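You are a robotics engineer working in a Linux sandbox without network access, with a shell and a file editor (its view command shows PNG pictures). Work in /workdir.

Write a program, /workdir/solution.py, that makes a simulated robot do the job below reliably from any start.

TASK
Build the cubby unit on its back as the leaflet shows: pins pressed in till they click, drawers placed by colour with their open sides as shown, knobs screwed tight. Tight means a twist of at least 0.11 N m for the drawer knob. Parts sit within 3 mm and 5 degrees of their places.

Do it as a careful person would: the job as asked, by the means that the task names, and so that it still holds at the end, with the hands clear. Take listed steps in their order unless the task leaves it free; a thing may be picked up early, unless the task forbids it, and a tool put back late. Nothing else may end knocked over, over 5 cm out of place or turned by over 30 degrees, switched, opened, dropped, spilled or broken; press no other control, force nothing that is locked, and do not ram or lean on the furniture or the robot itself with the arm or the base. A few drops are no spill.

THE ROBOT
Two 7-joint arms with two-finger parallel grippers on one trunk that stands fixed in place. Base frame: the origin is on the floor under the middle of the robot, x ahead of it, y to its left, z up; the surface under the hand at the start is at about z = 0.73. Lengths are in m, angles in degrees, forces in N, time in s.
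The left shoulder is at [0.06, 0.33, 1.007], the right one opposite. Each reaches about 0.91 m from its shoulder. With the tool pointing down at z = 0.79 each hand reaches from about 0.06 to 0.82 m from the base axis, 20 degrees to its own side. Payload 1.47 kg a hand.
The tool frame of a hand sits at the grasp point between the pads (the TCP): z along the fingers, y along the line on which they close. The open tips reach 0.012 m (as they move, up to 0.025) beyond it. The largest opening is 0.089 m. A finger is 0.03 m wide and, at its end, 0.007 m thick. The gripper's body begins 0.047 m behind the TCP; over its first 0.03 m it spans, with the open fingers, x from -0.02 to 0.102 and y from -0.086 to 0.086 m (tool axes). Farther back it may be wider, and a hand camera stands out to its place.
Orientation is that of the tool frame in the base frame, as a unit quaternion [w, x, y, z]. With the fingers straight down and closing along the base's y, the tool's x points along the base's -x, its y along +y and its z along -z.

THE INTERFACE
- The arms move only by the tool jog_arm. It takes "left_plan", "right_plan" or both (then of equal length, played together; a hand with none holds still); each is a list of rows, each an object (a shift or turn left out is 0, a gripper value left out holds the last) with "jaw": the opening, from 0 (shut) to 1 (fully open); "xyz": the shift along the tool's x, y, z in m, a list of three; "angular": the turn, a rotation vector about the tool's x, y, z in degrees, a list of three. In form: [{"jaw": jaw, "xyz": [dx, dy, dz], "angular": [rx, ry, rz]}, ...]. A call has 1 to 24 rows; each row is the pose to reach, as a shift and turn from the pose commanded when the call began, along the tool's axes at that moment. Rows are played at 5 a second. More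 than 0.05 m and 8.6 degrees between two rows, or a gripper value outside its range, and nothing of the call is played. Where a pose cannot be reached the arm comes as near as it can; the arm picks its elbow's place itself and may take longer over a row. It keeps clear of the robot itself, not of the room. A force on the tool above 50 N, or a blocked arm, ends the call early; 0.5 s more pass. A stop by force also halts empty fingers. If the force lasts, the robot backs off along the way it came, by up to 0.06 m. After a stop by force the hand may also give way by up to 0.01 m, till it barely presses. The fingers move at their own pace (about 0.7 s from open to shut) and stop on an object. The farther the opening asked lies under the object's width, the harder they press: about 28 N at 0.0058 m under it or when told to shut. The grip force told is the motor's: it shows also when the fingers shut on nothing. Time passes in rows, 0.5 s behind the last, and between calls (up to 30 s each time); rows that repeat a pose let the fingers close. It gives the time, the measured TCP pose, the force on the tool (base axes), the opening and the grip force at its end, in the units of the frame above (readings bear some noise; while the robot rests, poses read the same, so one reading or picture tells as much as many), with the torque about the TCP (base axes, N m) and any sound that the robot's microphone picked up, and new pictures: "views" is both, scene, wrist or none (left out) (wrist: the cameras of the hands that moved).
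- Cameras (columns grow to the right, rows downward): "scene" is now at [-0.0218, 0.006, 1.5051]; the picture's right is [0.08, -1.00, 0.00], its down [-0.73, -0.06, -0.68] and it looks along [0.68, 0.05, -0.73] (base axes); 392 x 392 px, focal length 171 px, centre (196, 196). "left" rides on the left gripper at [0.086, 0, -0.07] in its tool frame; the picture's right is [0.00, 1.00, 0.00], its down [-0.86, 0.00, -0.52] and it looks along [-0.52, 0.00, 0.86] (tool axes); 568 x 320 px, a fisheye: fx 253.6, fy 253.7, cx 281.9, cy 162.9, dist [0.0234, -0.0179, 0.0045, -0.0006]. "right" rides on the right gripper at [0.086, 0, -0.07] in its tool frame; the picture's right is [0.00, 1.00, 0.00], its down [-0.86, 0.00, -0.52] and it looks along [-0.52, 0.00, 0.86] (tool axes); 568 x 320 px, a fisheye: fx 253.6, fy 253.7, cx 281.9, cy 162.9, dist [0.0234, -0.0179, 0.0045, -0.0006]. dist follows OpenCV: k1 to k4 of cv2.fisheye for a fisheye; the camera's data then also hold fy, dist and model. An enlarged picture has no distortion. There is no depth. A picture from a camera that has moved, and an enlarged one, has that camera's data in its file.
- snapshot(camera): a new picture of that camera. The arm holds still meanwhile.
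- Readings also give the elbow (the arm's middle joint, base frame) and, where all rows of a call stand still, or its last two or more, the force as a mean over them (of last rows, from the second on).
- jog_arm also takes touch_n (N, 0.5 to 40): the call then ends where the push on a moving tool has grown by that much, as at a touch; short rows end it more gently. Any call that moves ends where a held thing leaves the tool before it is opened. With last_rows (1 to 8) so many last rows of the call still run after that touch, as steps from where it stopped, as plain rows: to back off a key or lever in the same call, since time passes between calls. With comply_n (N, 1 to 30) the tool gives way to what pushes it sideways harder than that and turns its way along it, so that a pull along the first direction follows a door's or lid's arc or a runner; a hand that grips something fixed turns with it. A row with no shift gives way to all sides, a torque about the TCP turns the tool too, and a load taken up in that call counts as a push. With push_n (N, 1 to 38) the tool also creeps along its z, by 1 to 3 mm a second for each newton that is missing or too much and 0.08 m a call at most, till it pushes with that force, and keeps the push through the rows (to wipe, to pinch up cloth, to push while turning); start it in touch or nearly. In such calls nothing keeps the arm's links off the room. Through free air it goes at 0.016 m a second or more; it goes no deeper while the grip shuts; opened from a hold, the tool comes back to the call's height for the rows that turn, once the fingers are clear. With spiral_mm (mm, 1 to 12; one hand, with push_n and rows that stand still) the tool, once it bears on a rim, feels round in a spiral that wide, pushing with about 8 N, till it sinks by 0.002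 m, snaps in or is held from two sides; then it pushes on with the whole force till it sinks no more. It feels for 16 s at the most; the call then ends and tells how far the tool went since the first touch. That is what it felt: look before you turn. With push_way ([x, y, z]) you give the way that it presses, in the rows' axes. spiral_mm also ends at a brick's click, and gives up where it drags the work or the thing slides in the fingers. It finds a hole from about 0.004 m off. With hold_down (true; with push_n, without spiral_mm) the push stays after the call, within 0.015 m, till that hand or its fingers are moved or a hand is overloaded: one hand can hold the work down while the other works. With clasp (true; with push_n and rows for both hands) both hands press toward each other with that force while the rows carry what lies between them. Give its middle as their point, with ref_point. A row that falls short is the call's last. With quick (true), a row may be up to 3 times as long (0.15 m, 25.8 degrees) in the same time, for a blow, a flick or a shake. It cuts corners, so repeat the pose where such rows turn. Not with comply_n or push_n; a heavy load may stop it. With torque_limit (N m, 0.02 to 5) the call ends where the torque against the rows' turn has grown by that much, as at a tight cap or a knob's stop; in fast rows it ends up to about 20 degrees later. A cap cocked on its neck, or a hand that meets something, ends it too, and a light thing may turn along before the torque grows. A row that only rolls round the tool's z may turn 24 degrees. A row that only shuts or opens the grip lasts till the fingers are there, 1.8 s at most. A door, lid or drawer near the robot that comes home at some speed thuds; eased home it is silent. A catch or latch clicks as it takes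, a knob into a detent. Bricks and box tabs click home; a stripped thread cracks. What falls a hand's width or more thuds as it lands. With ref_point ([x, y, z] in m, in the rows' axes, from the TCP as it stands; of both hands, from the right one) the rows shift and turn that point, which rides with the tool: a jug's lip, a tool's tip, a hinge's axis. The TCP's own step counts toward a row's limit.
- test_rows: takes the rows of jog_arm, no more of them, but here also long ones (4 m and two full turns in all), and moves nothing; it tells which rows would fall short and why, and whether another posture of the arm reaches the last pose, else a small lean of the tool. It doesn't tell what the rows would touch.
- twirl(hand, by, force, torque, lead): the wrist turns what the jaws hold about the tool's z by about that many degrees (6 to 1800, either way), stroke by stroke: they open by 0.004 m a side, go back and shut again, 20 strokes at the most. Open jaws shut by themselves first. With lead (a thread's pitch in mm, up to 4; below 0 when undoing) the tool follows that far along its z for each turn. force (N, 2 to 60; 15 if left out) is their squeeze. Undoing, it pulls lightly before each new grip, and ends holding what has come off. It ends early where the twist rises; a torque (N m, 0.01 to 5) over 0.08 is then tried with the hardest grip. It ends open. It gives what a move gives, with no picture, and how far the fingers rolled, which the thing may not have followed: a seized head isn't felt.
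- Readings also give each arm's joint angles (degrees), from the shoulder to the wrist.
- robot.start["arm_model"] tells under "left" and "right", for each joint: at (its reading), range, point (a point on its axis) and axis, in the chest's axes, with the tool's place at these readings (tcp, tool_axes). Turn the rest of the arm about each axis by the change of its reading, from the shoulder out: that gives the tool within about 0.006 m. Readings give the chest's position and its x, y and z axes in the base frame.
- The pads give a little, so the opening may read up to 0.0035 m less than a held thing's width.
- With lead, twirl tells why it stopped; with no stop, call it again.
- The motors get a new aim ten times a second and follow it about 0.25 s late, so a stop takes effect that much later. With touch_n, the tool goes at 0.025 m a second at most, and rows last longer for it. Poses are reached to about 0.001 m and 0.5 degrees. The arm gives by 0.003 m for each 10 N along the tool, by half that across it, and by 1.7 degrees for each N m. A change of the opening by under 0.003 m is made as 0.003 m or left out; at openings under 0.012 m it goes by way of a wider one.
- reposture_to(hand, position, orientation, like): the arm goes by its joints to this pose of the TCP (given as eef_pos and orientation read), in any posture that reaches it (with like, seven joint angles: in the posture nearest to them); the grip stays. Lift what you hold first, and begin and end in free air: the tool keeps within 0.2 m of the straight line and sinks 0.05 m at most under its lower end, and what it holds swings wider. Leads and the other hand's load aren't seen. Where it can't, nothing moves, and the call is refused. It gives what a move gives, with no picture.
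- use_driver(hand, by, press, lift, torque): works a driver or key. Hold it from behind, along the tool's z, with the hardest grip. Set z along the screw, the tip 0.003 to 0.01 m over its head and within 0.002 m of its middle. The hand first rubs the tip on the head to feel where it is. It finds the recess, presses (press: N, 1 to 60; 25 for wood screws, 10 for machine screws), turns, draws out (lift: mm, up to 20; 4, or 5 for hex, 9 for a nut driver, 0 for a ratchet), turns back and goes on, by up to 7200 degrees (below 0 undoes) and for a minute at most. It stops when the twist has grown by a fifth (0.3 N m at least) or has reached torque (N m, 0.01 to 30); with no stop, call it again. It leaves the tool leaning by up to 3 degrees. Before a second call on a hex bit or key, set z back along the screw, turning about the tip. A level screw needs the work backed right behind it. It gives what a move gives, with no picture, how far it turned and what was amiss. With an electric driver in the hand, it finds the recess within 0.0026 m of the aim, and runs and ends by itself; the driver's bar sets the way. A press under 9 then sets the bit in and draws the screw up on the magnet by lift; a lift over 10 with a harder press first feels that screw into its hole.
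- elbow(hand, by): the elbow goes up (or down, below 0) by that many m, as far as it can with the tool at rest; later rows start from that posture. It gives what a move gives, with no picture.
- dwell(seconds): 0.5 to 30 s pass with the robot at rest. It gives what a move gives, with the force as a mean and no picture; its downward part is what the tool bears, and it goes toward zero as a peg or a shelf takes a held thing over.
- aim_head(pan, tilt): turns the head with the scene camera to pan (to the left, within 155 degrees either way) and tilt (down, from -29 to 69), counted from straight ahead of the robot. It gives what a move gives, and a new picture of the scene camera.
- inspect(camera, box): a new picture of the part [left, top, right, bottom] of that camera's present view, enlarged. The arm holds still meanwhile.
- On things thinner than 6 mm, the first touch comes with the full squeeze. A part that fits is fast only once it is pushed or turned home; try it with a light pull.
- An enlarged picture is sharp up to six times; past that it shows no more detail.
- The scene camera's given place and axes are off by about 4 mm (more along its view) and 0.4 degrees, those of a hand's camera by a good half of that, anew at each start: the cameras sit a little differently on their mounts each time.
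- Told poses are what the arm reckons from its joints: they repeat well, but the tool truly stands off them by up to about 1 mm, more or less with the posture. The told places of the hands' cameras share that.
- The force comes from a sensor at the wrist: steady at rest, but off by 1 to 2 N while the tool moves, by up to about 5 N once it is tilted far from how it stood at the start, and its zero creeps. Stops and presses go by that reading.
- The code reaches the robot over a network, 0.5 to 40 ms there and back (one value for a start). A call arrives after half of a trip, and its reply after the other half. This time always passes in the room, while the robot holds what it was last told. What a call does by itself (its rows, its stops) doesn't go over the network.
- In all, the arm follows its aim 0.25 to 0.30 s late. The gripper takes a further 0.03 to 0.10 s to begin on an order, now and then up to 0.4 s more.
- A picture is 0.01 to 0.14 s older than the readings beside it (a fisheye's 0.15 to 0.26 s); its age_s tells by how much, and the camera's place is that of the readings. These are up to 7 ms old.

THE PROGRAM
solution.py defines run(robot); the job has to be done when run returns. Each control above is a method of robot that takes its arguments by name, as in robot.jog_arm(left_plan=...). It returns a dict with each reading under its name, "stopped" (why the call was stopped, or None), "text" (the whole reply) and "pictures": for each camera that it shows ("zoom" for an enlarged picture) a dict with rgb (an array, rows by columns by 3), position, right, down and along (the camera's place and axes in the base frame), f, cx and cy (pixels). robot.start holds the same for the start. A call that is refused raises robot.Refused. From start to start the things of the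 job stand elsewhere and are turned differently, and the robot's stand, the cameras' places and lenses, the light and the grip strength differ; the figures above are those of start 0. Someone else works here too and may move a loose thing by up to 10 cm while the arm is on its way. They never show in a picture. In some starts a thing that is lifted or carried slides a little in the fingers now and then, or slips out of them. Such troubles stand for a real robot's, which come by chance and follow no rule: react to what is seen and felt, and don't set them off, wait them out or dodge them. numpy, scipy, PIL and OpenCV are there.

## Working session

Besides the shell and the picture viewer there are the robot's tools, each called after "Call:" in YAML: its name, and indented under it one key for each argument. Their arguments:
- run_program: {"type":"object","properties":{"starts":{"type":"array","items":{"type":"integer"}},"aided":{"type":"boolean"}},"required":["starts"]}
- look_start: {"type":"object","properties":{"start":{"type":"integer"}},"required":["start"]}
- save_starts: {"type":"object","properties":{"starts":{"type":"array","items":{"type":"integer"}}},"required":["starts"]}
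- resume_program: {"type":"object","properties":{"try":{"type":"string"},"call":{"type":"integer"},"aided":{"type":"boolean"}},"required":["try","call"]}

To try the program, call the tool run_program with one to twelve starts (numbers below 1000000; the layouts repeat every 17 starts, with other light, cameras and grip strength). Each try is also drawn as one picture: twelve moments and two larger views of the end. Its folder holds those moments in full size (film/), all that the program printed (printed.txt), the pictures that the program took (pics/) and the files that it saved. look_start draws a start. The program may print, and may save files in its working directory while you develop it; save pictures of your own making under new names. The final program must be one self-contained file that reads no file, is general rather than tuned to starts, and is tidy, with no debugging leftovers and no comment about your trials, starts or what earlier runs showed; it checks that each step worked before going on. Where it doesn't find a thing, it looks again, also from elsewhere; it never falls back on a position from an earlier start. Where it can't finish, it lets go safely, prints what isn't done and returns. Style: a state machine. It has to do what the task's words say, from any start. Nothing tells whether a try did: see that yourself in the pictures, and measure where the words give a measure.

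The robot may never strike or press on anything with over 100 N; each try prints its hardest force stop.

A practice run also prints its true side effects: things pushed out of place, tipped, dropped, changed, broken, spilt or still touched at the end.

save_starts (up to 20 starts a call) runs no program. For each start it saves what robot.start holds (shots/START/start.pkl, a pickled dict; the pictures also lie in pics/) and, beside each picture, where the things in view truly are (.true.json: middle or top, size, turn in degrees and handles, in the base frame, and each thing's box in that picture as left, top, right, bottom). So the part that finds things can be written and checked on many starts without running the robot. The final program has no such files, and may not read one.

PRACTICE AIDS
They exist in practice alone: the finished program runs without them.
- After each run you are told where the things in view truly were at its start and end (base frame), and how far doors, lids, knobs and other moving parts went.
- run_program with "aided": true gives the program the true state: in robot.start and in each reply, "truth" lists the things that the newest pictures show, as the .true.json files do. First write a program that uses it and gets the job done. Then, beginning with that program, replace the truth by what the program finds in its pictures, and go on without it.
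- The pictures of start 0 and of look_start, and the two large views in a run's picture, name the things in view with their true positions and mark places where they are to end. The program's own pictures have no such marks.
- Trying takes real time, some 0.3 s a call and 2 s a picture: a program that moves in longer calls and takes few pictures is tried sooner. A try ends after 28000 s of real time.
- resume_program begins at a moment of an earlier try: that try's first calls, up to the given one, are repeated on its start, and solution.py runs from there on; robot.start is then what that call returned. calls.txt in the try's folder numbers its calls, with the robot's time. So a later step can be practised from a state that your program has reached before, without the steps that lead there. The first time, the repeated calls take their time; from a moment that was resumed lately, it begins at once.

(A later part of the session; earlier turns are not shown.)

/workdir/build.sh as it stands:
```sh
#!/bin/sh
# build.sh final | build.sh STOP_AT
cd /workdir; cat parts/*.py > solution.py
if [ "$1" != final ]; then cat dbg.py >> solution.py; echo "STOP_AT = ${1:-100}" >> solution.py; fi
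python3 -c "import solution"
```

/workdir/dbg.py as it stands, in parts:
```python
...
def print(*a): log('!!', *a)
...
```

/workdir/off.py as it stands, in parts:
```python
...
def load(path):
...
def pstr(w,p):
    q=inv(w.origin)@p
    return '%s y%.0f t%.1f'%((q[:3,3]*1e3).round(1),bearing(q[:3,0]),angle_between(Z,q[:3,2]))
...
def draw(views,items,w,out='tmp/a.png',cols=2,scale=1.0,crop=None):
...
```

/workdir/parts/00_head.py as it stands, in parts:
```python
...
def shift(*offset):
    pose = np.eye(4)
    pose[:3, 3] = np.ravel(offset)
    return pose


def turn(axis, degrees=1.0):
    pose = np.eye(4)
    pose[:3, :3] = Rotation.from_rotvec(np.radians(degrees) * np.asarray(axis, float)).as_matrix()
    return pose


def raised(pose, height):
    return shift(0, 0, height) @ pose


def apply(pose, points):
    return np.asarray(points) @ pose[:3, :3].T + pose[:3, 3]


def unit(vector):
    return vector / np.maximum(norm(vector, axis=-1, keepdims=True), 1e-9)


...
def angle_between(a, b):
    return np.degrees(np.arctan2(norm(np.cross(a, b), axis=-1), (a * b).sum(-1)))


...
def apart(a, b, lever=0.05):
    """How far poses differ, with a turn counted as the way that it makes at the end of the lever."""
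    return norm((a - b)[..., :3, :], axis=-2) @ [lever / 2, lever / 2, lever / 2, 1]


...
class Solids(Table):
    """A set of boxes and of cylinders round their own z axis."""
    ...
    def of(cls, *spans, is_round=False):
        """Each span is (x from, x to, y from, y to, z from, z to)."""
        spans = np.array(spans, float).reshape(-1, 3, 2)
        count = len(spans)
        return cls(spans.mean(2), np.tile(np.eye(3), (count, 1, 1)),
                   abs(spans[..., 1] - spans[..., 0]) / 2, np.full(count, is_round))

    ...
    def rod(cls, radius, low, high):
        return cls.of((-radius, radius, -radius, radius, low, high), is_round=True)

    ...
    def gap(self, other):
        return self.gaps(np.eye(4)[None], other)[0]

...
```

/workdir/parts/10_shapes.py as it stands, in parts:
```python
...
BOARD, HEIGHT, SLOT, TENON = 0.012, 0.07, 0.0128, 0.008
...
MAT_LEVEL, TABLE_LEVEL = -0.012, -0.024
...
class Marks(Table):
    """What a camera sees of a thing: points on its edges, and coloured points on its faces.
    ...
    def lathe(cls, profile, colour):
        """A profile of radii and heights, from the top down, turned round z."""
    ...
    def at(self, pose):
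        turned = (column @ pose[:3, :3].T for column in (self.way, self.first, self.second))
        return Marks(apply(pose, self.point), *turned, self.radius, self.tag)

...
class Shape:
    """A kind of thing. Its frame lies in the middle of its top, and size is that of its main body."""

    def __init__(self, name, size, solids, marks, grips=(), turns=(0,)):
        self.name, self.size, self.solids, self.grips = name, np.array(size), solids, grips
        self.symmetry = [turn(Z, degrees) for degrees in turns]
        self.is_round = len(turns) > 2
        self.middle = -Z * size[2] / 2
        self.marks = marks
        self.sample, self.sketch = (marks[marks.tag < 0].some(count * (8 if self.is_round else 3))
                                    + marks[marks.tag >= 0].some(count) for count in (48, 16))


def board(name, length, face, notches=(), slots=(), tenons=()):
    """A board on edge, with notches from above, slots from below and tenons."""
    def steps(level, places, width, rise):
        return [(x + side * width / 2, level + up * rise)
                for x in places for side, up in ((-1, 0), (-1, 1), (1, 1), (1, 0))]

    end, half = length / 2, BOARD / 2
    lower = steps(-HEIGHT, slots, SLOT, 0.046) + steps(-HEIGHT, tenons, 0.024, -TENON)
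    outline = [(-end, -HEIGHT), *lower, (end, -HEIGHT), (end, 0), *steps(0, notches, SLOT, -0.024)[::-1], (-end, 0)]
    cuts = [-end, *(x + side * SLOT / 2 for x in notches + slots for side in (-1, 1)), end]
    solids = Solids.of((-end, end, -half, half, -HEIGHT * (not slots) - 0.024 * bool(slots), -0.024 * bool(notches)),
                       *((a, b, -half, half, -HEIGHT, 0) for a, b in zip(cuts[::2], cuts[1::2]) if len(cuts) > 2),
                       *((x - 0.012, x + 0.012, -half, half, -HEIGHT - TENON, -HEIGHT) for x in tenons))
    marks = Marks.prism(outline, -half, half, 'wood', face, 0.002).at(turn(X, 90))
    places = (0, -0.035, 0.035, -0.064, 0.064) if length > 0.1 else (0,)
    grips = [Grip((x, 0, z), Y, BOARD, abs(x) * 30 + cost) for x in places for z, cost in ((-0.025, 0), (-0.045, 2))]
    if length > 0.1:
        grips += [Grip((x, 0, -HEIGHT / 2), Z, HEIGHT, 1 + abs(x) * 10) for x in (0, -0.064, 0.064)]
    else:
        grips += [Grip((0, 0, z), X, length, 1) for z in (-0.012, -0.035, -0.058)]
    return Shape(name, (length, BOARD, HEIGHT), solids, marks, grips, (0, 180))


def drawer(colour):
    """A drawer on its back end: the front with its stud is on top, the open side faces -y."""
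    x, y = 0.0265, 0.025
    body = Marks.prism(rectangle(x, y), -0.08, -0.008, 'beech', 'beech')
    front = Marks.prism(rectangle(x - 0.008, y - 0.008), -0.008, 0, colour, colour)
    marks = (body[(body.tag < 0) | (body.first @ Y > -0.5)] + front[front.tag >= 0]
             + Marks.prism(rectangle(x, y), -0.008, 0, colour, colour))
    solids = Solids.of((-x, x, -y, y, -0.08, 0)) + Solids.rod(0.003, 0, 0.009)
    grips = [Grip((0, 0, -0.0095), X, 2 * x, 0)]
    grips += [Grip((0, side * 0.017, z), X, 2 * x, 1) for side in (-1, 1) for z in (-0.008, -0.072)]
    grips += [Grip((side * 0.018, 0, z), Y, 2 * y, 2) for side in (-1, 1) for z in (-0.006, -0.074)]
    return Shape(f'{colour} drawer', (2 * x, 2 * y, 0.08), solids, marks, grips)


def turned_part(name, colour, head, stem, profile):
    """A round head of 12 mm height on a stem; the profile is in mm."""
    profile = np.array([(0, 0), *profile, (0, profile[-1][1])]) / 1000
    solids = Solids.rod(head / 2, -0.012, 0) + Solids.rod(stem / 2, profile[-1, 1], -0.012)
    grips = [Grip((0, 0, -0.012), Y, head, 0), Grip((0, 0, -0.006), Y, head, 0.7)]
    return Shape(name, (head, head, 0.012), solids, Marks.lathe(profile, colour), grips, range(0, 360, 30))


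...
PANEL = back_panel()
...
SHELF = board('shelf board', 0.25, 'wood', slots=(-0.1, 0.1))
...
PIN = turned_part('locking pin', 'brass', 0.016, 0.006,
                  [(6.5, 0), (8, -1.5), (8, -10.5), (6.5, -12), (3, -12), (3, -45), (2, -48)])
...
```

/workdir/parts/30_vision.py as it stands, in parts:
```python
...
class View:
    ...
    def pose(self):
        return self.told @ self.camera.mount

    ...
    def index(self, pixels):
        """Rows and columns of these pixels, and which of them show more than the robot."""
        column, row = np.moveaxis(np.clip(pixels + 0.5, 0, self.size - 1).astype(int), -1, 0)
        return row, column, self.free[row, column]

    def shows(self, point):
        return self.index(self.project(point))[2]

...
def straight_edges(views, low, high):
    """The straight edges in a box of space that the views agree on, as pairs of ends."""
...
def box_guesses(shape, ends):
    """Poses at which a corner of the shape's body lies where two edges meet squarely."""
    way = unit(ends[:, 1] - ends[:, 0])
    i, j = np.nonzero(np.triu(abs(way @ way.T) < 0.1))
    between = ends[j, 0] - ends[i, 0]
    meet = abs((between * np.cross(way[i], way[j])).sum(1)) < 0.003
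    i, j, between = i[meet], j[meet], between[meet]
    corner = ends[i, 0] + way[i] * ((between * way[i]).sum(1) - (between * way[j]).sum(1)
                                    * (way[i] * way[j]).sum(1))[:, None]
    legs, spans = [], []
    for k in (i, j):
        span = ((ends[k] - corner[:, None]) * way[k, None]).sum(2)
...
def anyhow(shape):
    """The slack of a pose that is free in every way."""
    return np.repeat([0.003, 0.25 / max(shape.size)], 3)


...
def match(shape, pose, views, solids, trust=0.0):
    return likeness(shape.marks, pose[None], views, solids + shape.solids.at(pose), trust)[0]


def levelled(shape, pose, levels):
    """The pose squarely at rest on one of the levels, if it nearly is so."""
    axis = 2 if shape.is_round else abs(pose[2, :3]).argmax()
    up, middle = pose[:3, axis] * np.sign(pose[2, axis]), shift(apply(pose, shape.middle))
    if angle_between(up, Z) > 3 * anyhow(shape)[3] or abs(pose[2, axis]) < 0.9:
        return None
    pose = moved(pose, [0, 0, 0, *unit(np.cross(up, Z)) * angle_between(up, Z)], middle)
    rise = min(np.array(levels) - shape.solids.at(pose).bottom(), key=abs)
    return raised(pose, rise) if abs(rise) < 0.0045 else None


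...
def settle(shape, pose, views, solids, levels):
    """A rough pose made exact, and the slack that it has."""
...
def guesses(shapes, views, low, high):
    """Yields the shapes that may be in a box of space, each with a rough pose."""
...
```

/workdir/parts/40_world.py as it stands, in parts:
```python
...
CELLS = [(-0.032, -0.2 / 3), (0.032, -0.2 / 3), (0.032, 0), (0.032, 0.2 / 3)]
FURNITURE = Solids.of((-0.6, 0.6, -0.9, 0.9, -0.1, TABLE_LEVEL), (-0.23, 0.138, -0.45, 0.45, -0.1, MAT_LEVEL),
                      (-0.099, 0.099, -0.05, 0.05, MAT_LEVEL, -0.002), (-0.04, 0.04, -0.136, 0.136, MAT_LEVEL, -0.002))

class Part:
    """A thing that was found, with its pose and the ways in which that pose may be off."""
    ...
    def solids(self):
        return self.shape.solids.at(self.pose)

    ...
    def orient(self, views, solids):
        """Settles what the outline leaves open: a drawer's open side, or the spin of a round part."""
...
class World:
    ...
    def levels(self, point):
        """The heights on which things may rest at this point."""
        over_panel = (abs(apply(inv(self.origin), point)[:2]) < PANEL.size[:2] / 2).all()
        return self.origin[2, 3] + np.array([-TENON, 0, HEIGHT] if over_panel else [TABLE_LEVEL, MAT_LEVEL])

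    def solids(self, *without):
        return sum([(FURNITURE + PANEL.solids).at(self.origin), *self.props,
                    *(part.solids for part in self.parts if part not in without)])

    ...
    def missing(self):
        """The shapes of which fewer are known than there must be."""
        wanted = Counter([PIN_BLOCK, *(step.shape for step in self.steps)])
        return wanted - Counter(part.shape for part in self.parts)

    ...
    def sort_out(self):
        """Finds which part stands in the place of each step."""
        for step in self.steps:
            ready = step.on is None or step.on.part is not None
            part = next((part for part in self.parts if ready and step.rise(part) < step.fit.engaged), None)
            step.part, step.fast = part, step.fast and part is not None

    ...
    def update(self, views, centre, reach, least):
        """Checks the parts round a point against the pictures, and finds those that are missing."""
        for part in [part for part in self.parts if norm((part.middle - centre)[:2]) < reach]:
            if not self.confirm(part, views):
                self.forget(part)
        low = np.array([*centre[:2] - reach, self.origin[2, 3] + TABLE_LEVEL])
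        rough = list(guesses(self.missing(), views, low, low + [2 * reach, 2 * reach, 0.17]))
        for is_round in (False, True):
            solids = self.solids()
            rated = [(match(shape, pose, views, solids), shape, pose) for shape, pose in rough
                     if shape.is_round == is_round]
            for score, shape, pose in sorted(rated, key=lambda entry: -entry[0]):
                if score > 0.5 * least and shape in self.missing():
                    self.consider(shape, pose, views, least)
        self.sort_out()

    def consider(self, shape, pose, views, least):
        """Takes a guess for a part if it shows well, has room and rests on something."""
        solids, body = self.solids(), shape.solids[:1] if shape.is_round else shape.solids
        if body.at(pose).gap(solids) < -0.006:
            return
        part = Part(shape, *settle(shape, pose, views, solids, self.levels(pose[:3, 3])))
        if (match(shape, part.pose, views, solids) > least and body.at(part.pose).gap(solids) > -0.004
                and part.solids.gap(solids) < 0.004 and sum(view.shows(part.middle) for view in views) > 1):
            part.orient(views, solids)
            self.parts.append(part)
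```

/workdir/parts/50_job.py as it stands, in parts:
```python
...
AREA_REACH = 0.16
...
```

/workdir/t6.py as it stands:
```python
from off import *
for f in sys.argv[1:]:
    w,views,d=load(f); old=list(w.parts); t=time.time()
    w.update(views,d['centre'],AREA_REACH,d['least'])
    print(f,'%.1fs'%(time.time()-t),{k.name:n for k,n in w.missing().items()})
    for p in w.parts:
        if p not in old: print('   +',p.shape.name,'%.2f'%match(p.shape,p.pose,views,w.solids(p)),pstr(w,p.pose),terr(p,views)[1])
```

View /workdir/tmp/a.png

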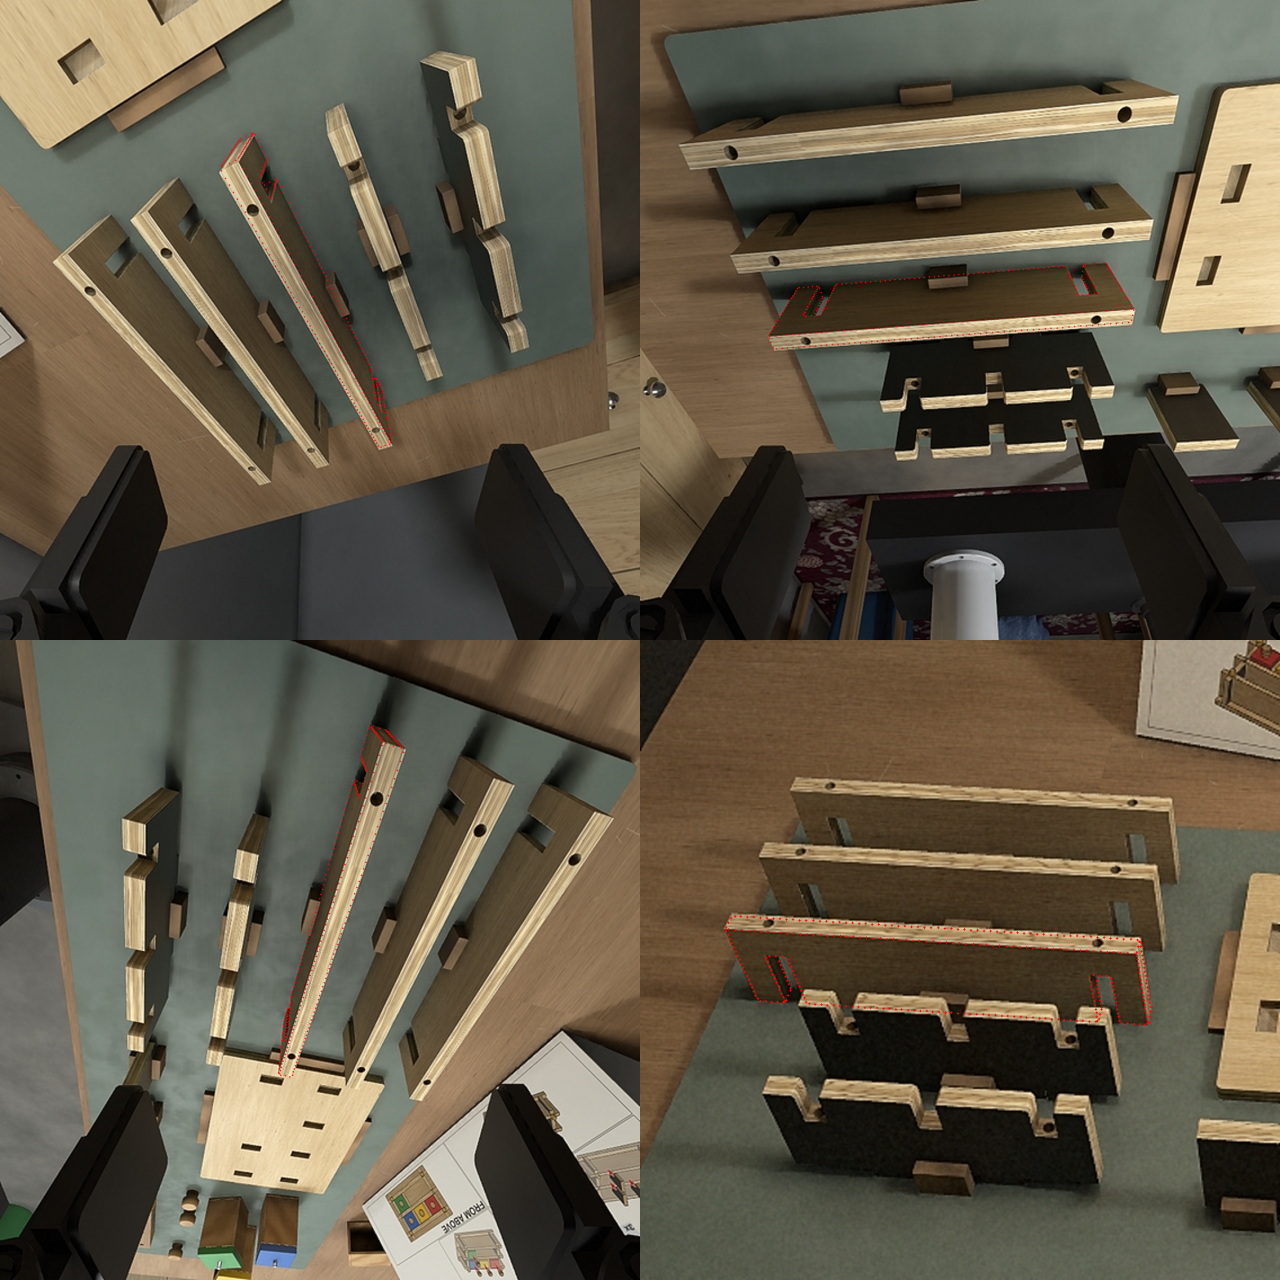

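```bash
cd /workdir && cat > t7.py <<'EOF'
from off import *
for f in ['runs/013_start0/u017.pkl','runs/013_start7/u017.pkl']:
    w,views,d=load(f)
    centre=d['centre']; reach=AREA_REACH
    low = np.array([*centre[:2] - reach, w.origin[2, 3] + TABLE_LEVEL])
    ends=straight_edges(views,low,low+[2*reach,2*reach,.17])
    poses=box_guesses(SHELF,ends); print(len(ends),len(poses))
    for x in (-.03,.03,.09):
        true=w.origin@shift(x,.3,.058)@turn(Z,90)
        dd=np.minimum(apart(poses,true),apart(poses,true@turn(Z,180)))
        print(x,np.sort(dd)[:8]*1e3)
    e=apply(inv(w.origin),ends)*1e3
    for k,q in enumerate(e):
        if abs(q[:,0]+30).max()<10: print(k,q[0],q[1])
EOF
python3 t7.py | cut -c1-100 | head -90
```

```text
700 1752
-0.03 [47.1 47.3 47.3 47.3 47.4 47.4 47.4 47.5]
0.03 [1.2 1.3 1.3 1.9 2.  2.2 2.2 2.2]
0.09 [1.9 2.3 2.3 2.6 2.6 2.6 2.6 2.6]
2 [-24.2 189.8  58.6] [-23.7 424.1  58.4]
3 [-24.2 189.7  58.4] [-23.7 424.2  58.3]
4 [-35.6 424.3  58.3] [-34.7 176.9  56.7]
5 [-35.9 423.7  58.7] [-36.6 229.5  59. ]
6 [-23.3 177.3  60. ] [-23.4 423.8  58.8]
8 [-23.3 177.3  59.9] [-23.4 424.8  58.7]
13 [-36.2 357.9  58.8] [-36.6 210.4  59. ]
15 [-36.2 357.9  58.9] [-36.5 210.4  59. ]
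34 [-24.3 310.1  60. ] [-23.9 423.2  59.5]
35 [-23.6 310.5  59.1] [-23.4 423.5  58.8]
38 [-23.2 310.7  58.7] [-23.4 423.5  58.9]
48 [-35.6 365.   59.5] [-36.  275.5  59.6]
49 [-32.2 432.1  45.3] [-32.1 178.3  46.6]
50 [-29.6 176.7  50.4] [-29.  429.1  50.2]
51 [-35.6 357.6  59.6] [-36.  275.5  59.5]
52 [-32.2 433.2  45.1] [-32.1 178.3  46.4]
53 [-29.5 176.7  50.3] [-29.  429.2  50.2]
61 [-27.2 232.1  72.3] [-27.2 411.2  71.1]
63 [-27.2 232.1  72.3] [-27.2 409.7  71.2]
65 [-24.2 322.1  59.9] [-24.1 386.   59.7]
66 [-26.5 415.5  72.1] [-27.  232.2  72.6]
73 [-27.2 214.2  72.3] [-27.2 353.6  71.6]
85 [-35.9 423.7  58.6] [-35.6 362.9  58.9]
88 [-24.2 322.   59.9] [-24.1 371.5  59.8]
110 [-25.5 390.1  61.4] [-25.6 323.   61.5]
118 [-35.9 423.7  58.6] [-35.8 384.1  58.6]
120 [-34.  370.6  53.5] [-34.4 319.2  54.1]
137 [-24.2 386.5  59.9] [-23.7 423.4  59.1]
141 [-30.2 418.7  66.9] [-30.4 306.9  67.3]
156 [-25.2 266.8  64.8] [-23.9 310.   58.9]
163 [-36.1 385.4  58.2] [-36.1 358.8  58.1]
166 [-34.  364.4  53.2] [-34.3 324.1  53.8]
168 [-26.7 317.7  72.5] [-26.9 243.7  72.7]
172 [-36.8 228.6  58.4] [-36.6 204.3  59.9]
176 [-37.2 306.3  62.4] [-36.7 333.4  63.1]
197 [-35.  328.9  53. ] [-35. 372.  52.]
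208 [-37.2 259.8  63.1] [-37.1 282.   62.9]
211 [-37.1 213.2  62.8] [-37.4 234.3  62.4]
213 [-33.2 373.9  50. ] [-33.3 325.3  49.9]
217 [-29.2 353.7  68.8] [-30.2 293.6  67.6]
225 [-37.  227.7  58.2] [-36.4 210.2  59.8]
235 [-27.7 317.5  64. ] [-27.3 367.6  63.4]
249 [-37.8 357.   68.2] [-37.7 313.5  66.8]
254 [-34.9 328.8  52.7] [-34.9 364.9  51.8]
261 [-25.6 325.5  66.5] [-25.4 359.9  65.9]
263 [-35.8 219.   60.3] [-36.  200.6  61. ]
276 [-25.6 325.6  66.8] [-25.4 366.6  66.1]
279 [-35.7 200.5  60.1] [-35.6 177.   60. ]
302 [-27.9 357.9  64.2] [-29.6 306.   66.2]
303 [-34.4 375.6  48.1] [-34.3 326.7  48.5]
306 [-33.7 236.1 -17. ] [-33.6 293.8 -17.8]
307 [-34.3 255.2  54.7] [-34.1 230.3  55.3]
309 [-36.  214.2  64.3] [-36.1 235.3  64.2]
313 [-33.7 237.4 -16.8] [-33.6 293.8 -17.8]
315 [-38.3 282.4  70.5] [-38.3 260.5  70.6]
317 [-37.1 311.3  62.6] [-37.  326.4  62.8]
318 [-27.9 357.9  64.2] [-29.5 307.3  66.2]
322 [-36.2 236.4 -13.5] [-34.2 294.6 -17. ]
333 [-35.8 314.5  64.6] [-35.5 339.   64.9]
335 [-28.2 353.2  64.6] [-29.4 316.6  66. ]
346 [-23.8 280.6 -11.7] [-23.3 237.4 -11.8]
363 [-27.5 322.2  63.8] [-27.1 360.8  63.3]
365 [-29.3 397.8  67.9] [-29.3 367.   68. ]
366 [-39.1 236.2   8.8] [-37.5 284.4   6.2]
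372 [-27.6 358.8  63.2] [-28.4 317.7  62.9]
373 [-38.8 262.7  74.6] [-38.9 278.7  74.7]
377 [-29.7 386.   67.4] [-29.5 355.6  67.6]
384 [-26.6 361.8  59.9] [-27.2 323.5  59.1]
392 [-23.5 362.7 -13.1] [-23.1 322.  -10.3]
394 [-37.3 357.8  67.5] [-37.1 335.4  66.7]
417 [-30.2 418.7  66.8] [-30.  368.9  66.9]
420 [-38.7 231.3   8.3] [-38.5 273.6   7.7]
426 [-26.6 389.1  71.9] [-26.6 354.2  71.8]
430 [-37.8 262.  126.2] [-37.5 383.9 126.1]
445 [-32.  195.4  22.3] [-29.2 196.7   0.8]
453 [-33.8 313.3  71.3] [-33.4 360.7  70.8]
460 [-35.6 226.5  53.3] [-35.6 255.   52.8]
465 [-30.2 418.7  66.8] [-30.1 355.9  66.8]
484 [-39.1 236.2   8.8] [-37.9 273.9   6.9]
485 [-33.4 222.   50.8] [-33.4 202.3  51.1]
489 [-34.1 292.2  -1.5] [-33.8 317.4  -2.6]
494 [-39.3 302.4  77. ] [-39.9 267.2  81.4]
508 [-28.7 317.7  62.5] [-27.9 352.5  62.9]
518 [-33.  315.5  68.5] [-32.9 338.1  68.4]
523 [-37.  343.1  67.6] [-37.5 358.7  67.5]
545 [-39.7 248.5  78.2] [-39.3 222.3  77.7]
```

```bash
cd /workdir && cat > t7.py <<'EOF'
from off import *
w,views,d=load('runs/013_start7/u009.pkl')
centre=d['centre']; reach=AREA_REACH
low = np.array([*centre[:2] - reach, w.origin[2, 3] + TABLE_LEVEL])
rough=list(guesses([PIN],views,low,low+[2*reach,2*reach,.17]))
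c=np.array([.209,-.236,.745])
it=[]
for s,p in rough:
    if norm(p[:3,3]-c)<.05:
        q,_=settle(s,p,views,w.solids(),w.levels(p[:3,3]))
        print(pstr(w,p),'%.2f'%match(s,p,views,w.solids()),pstr(w,q),'%.2f'%match(s,q,views,w.solids())); it.append((s,q))
draw(views,it[:1],w,crop=(c,.06))
EOF
python3 t7.py
```

```text
[-209.5 -236.5   -3. ] y-6 t71.6 0.40 [-208.6 -238.3   -1.2] y-17 t69.9 0.43
[-209.4 -238.4    1.3] y-68 t58.3 0.37 [-209.2 -237.7    1. ] y-74 t66.1 0.42
[-216.7 -236.4    1.3] y-20 t14.8 0.42 [-216.9 -236.4    0.2] y-23 t13.1 0.39
[-216.3 -236.2    2.6] y107 t19.7 0.43 [-216.6 -235.6    2.7] y106 t27.2 0.40
[-214.1 -236.4    0.1] y99 t17.0 0.39 [-214.7 -236.2   -2.4] y98 t21.9 0.36
```

View /workdir/tmp/a.png

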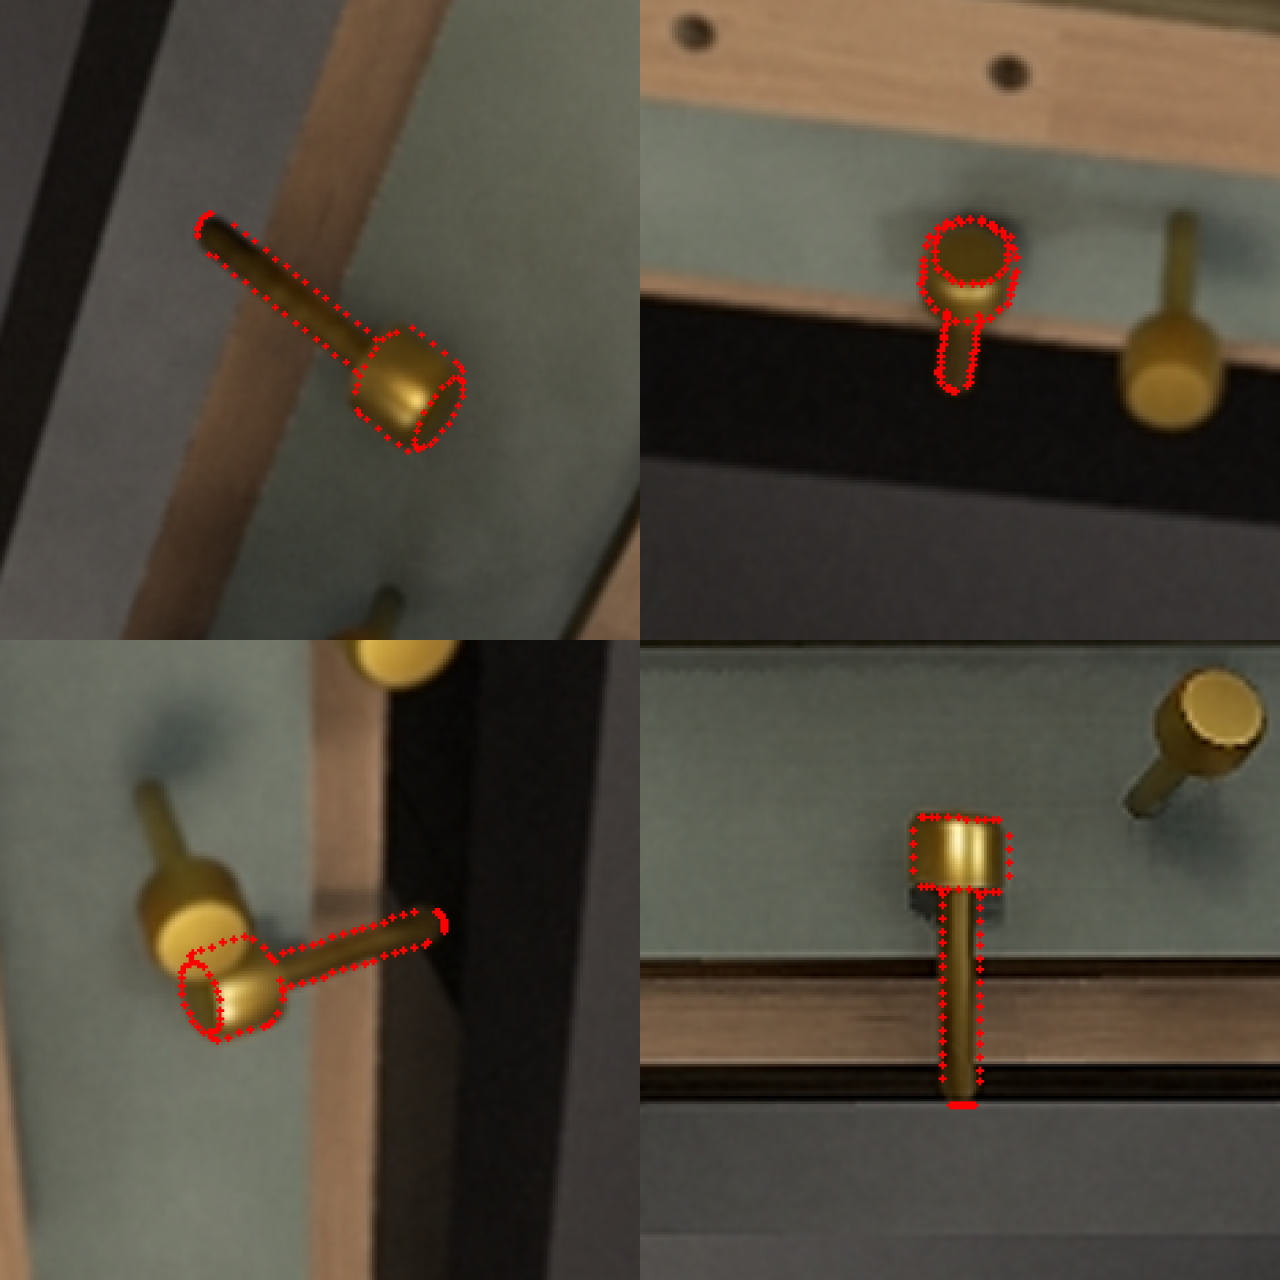

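```bash
cd /workdir && python3 - <<'EOF'
def sub(p,a,b,n=1):
    s=open(p).read(); assert s.count(a)>=1,(p,a); open(p,'w').write(s.replace(a,b))
p='parts/10_shapes.py'
sub(p,'''    """A kind of thing. Its frame lies in the middle of its top, and size is that of its main body."""

    def __init__(self, name, size, solids, marks, grips=(), turns=(0,)):
        self.name, self.size, self.solids, self.grips = name, np.array(size), solids, grips
''','''    """A kind of thing. Its frame lies in the middle of its body's top; its pegs go into other things."""

    def __init__(self, name, size, body, marks, pegs=None, grips=(), turns=(0,)):
        self.name, self.size, self.grips = name, np.array(size), grips
        self.body, self.solids = body, body + pegs if pegs else body
''')
sub(p,'''    solids = Solids.of((-end, end, -half, half, -HEIGHT * (not slots) - 0.024 * bool(slots), -0.024 * bool(notches)),
                       *((a, b, -half, half, -HEIGHT, 0) for a, b in zip(cuts[::2], cuts[1::2]) if len(cuts) > 2),
                       *((x - 0.012, x + 0.012, -half, half, -HEIGHT - TENON, -HEIGHT) for x in tenons))
''','''    body = Solids.of((-end, end, -half, half, -0.024 if slots else -HEIGHT, -0.024 if notches else 0),
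                     *((a, b, -half, half, -HEIGHT, 0) for a, b in zip(cuts[::2], cuts[1::2]) if len(cuts) > 2))
    pegs = Solids.of(*((x - 0.012, x + 0.012, -half, half, -HEIGHT - TENON, -HEIGHT) for x in tenons))
''')
sub(p,"Shape(name, (length, BOARD, HEIGHT), solids, marks, grips, (0, 180))","Shape(name, (length, BOARD, HEIGHT), body, marks, pegs, grips, (0, 180))")
sub(p,'''    solids = Solids.of((-x, x, -y, y, -0.08, 0)) + Solids.rod(0.003, 0, 0.009)
''','')
sub(p,"return Shape(f'{colour} drawer', (2 * x, 2 * y, 0.08), solids, marks, grips)","""return Shape(f'{colour} drawer', (2 * x, 2 * y, 0.08), Solids.of((-x, x, -y, y, -0.08, 0)), marks,
                 Solids.rod(0.003, 0, 0.009), grips)""")
sub(p,'''    solids = Solids.rod(head / 2, -0.012, 0) + Solids.rod(stem / 2, profile[-1, 1], -0.012)
''','')
sub(p,"return Shape(name, (head, head, 0.012), solids, Marks.lathe(profile, colour), grips, range(0, 360, 30))","""return Shape(name, (head, head, 0.012), Solids.rod(head / 2, -0.012, 0), Marks.lathe(profile, colour),
                 Solids.rod(stem / 2, profile[-1, 1], -0.012), grips, range(0, 360, 30))""")
p='parts/30_vision.py'
sub(p,'''    """Poses at which a corner of the shape's body lies where two edges meet squarely."""
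    way = unit(ends[:, 1] - ends[:, 0])
''','''    """Poses at which a corner of the shape's body lies where two edges meet squarely, or where a level one ends."""
    tops = ends[:150][abs(ends[:150, 1, 2] - ends[:150, 0, 2]) < 0.003].reshape(-1, 1, 3)
    ends = np.concatenate([ends, tops - [0 * Z, 0.021 * Z]])
    way = unit(ends[:, 1] - ends[:, 0])
''')
sub(p,'''    if angle_between(up, Z) > 3 * anyhow(shape)[3] or abs(pose[2, axis]) < 0.9:
        return None''','''    if angle_between(up, Z) > (25 if shape.is_round else 10):
        return None''')
sub(p,"return raised(pose, rise) if abs(rise) < 0.0045 else None","return raised(pose, rise) if abs(rise) < 0.006 else None")
p='parts/40_world.py'
s=open(p).read()
i=s.index("        for is_round in (False, True):")
s=s[:i]+'''        for is_round in (False, True):
            solids = self.solids()
            found = [Part(shape, *settle(shape, pose, views, solids, self.levels(pose[:3, 3]))) for shape, pose in rough
                     if shape.is_round == is_round and self.has_room(shape, pose, 0.007)
                     and match(shape, pose, views, solids) > 0.7 * least]
            for part in sorted(found, key=lambda part: -match(part.shape, part.pose, views, solids)):
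                self.consider(part, views, least)
        self.sort_out()

    def has_room(self, shape, pose, overlap):
        bodies = sum([PANEL.body.at(self.origin), *(part.shape.body.at(part.pose) for part in self.parts)])
        return min(shape.body.at(pose).gap(bodies), shape.solids.at(pose).gap(GROUND.at(self.origin))) > -overlap

    def consider(self, part, views, least):
        """Takes a guess for a missing part if it has room, rests on something and shows well."""
        solids = self.solids()
        if (part.shape in self.missing() and self.has_room(part.shape, part.pose, 0.004)
                and part.solids.gap(solids) < 0.004 and sum(view.shows(part.middle) for view in views) > 1
                and match(part.shape, part.pose, views, solids) > least):
            part.orient(views, solids)
            self.parts.append(part)
'''
s=s.replace('''FURNITURE = Solids.of((-0.6, 0.6, -0.9, 0.9, -0.1, TABLE_LEVEL), (-0.23, 0.138, -0.45, 0.45, -0.1, MAT_LEVEL),
                      (-0.099, 0.099, -0.05, 0.05, MAT_LEVEL, -0.002), (-0.04, 0.04, -0.136, 0.136, MAT_LEVEL, -0.002))''','''GROUND = Solids.of((-0.6, 0.6, -0.9, 0.9, -0.1, TABLE_LEVEL), (-0.23, 0.138, -0.45, 0.45, -0.1, MAT_LEVEL))
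FURNITURE = GROUND + Solids.of((-0.099, 0.099, -0.05, 0.05, MAT_LEVEL, -0.002),
                               (-0.04, 0.04, -0.136, 0.136, MAT_LEVEL, -0.002))''')
open(p,'w').write(s)
EOF
python3 t6.py runs/013_start0/u0{09,13,17}.pkl runs/013_start7/u0{09,13,17}.pkl
```

```text
runs/013_start0/u009.pkl 10.2s {'side panel': 2, 'shelf board': 3, 'divider': 3, 'red drawer': 1}
   + green drawer 0.62 [ -37.5 -220.    68. ] y-68 t0.0 ERR[0.2 0.5 0.6] ty-68.0 tt0
   + yellow drawer 0.60 [ -10.4 -305.    68. ] y-95 t0.0 ERR[0.3 0.6 0.6] ty-95.0 tt0
   + blue drawer 0.58 [  36.6 -191.9   68. ] y-88 t0.0 ERR[0.1 0.7 0.6] ty92.0 tt0
   + block 0.50 [-160.1 -266.9   14. ] y-90 t0.0 
   + knob 0.49 [ -95.1 -250.8   10. ] y-0 t0.0 ERR[0.6 0.6 0.1] ty-90.0 tt0
   + knob 0.46 [ -94.9 -194.9   10. ] y-0 t0.0 ERR[0.7 0.6 0.1] ty-90.0 tt0
   + knob 0.48 [ -58.2 -366.9   10. ] y-0 t0.0 
   + knob 0.47 [-106.1 -393.8   10. ] y-0 t0.0 
   + locking pin 0.46 [-147.  -155.9   36. ] y-0 t0.0 ERR[0.5 0.5 0.1] ty-131.0 tt0
   + locking pin 0.43 [-191.  -239.9   36. ] y-0 t0.0 ERR[0.6 0.5 0.1] ty-117.0 tt0
   + locking pin 0.41 [-179.1 -279.7   36. ] y-0 t0.0 
   + locking pin 0.38 [-197.2 -354.6   36. ] y-0 t0.0 
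runs/013_start0/u013.pkl 3.8s {'side panel': 2, 'shelf board': 3, 'divider': 3}
   + red drawer 0.56 [ 247.5 -247.9    2.5] y105 t90.0 ERR[-4.  -1.8  0.6] ty91.0 tt90
runs/013_start0/u017.pkl 3.9s {'divider': 3}
   + shelf board 0.64 [ 89.9 300.1  58. ] y90 t0.0 ERR[-0.1  0.8  0.1] ty-90.0 tt0
   + shelf board 0.61 [ 30.1 300.1  58. ] y-90 t0.0 ERR[0.1 0.8 0.1] ty-90.0 tt0
   + side panel 0.59 [-89.6 270.1  66. ] y90 t0.0 ERR[0.4 0.6 0.1] ty0.0 tt0
   + shelf board 0.56 [-29.7 300.2  58. ] y-90 t0.0 ERR[0.3 0.7 0.1] ty-90.0 tt0
   + side panel 0.56 [-149.6  270.3   66. ] y90 t0.0 ERR[0.4 0.7 0.1] ty0.0 tt0
runs/013_start7/u009.pkl 9.5s {'side panel': 2, 'shelf board': 3, 'divider': 3, 'blue drawer': 1, 'red drawer': 1}
   + yellow drawer 0.65 [ -10.5 -305.3   68. ] y-95 t0.0 ERR[-0.3  0.5  0.5] ty-95.0 tt0
   + block 0.58 [-160.2 -267.3  -12. ] y-90 t180.0 
   + green drawer 0.58 [ -10.7 -215.3   68. ] y-82 t0.0 ERR[-0.5  0.5  0.5] ty-82.0 tt0
   + knob 0.53 [ -66.1 -153.    10. ] y-0 t0.0 ERR[ 0.1  0.8 -0. ] ty-12.0 tt0
   + knob 0.51 [ -95.2 -307.3   10. ] y-0 t0.0 
   + knob 0.50 [ -74.1 -236.3   10. ] y-0 t0.0 ERR[ 0.1  0.5 -0. ] ty56.0 tt0
   + locking pin 0.48 [-203.2 -274.1   36. ] y-0 t0.0 
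   + knob 0.48 [ -73.3 -407.2   10. ] y-0 t0.0 
   + locking pin 0.46 [-235.2 -311.    24. ] y-0 t0.0 
   + locking pin 0.43 [-208.6 -238.3   -1.2] y-4 t69.9 ERR[ 1.  -1.1  1.9] ty-80.0 tt69
   + locking pin 0.41 [-160.2 -161.1   36. ] y-0 t0.0 ERR[ 0.   0.6 -0. ] ty176.0 tt0
runs/013_start7/u013.pkl 5.0s {'side panel': 2, 'shelf board': 3, 'divider': 3}
   + blue drawer 0.64 [  96.9 -198.6   68. ] y82 t0.0 ERR[0.1 0.2 0.5] ty82.0 tt0
   + red drawer 0.54 [ 115.9 -326.2   68. ] y20 t0.0 ERR[0.1 0.6 0.5] ty20.0 tt0
runs/013_start7/u017.pkl 4.3s {'divider': 3}
   + shelf board 0.63 [ 89.8 299.9  58. ] y-90 t0.0 ERR[-0.1  0.7 -0. ] ty-90.0 tt0
   + shelf board 0.60 [ 29.9 299.8  58. ] y90 t0.0 ERR[-0.   0.6 -0. ] ty-90.0 tt0
   + side panel 0.59 [-150.   269.8   66. ] y90 t0.0 ERR[ 0.1  0.5 -0. ] ty0.0 tt0
   + side panel 0.57 [-89.9 269.7  66. ] y90 t0.0 ERR[ 0.2  0.5 -0. ] ty0.0 tt0
   + shelf board 0.56 [-29.8 299.8  58. ] y-90 t0.0 ERR[ 0.3  0.6 -0. ] ty-90.0 tt0
```

```bash
cd /workdir && ./build.sh 100
```

```text
(no output)
```

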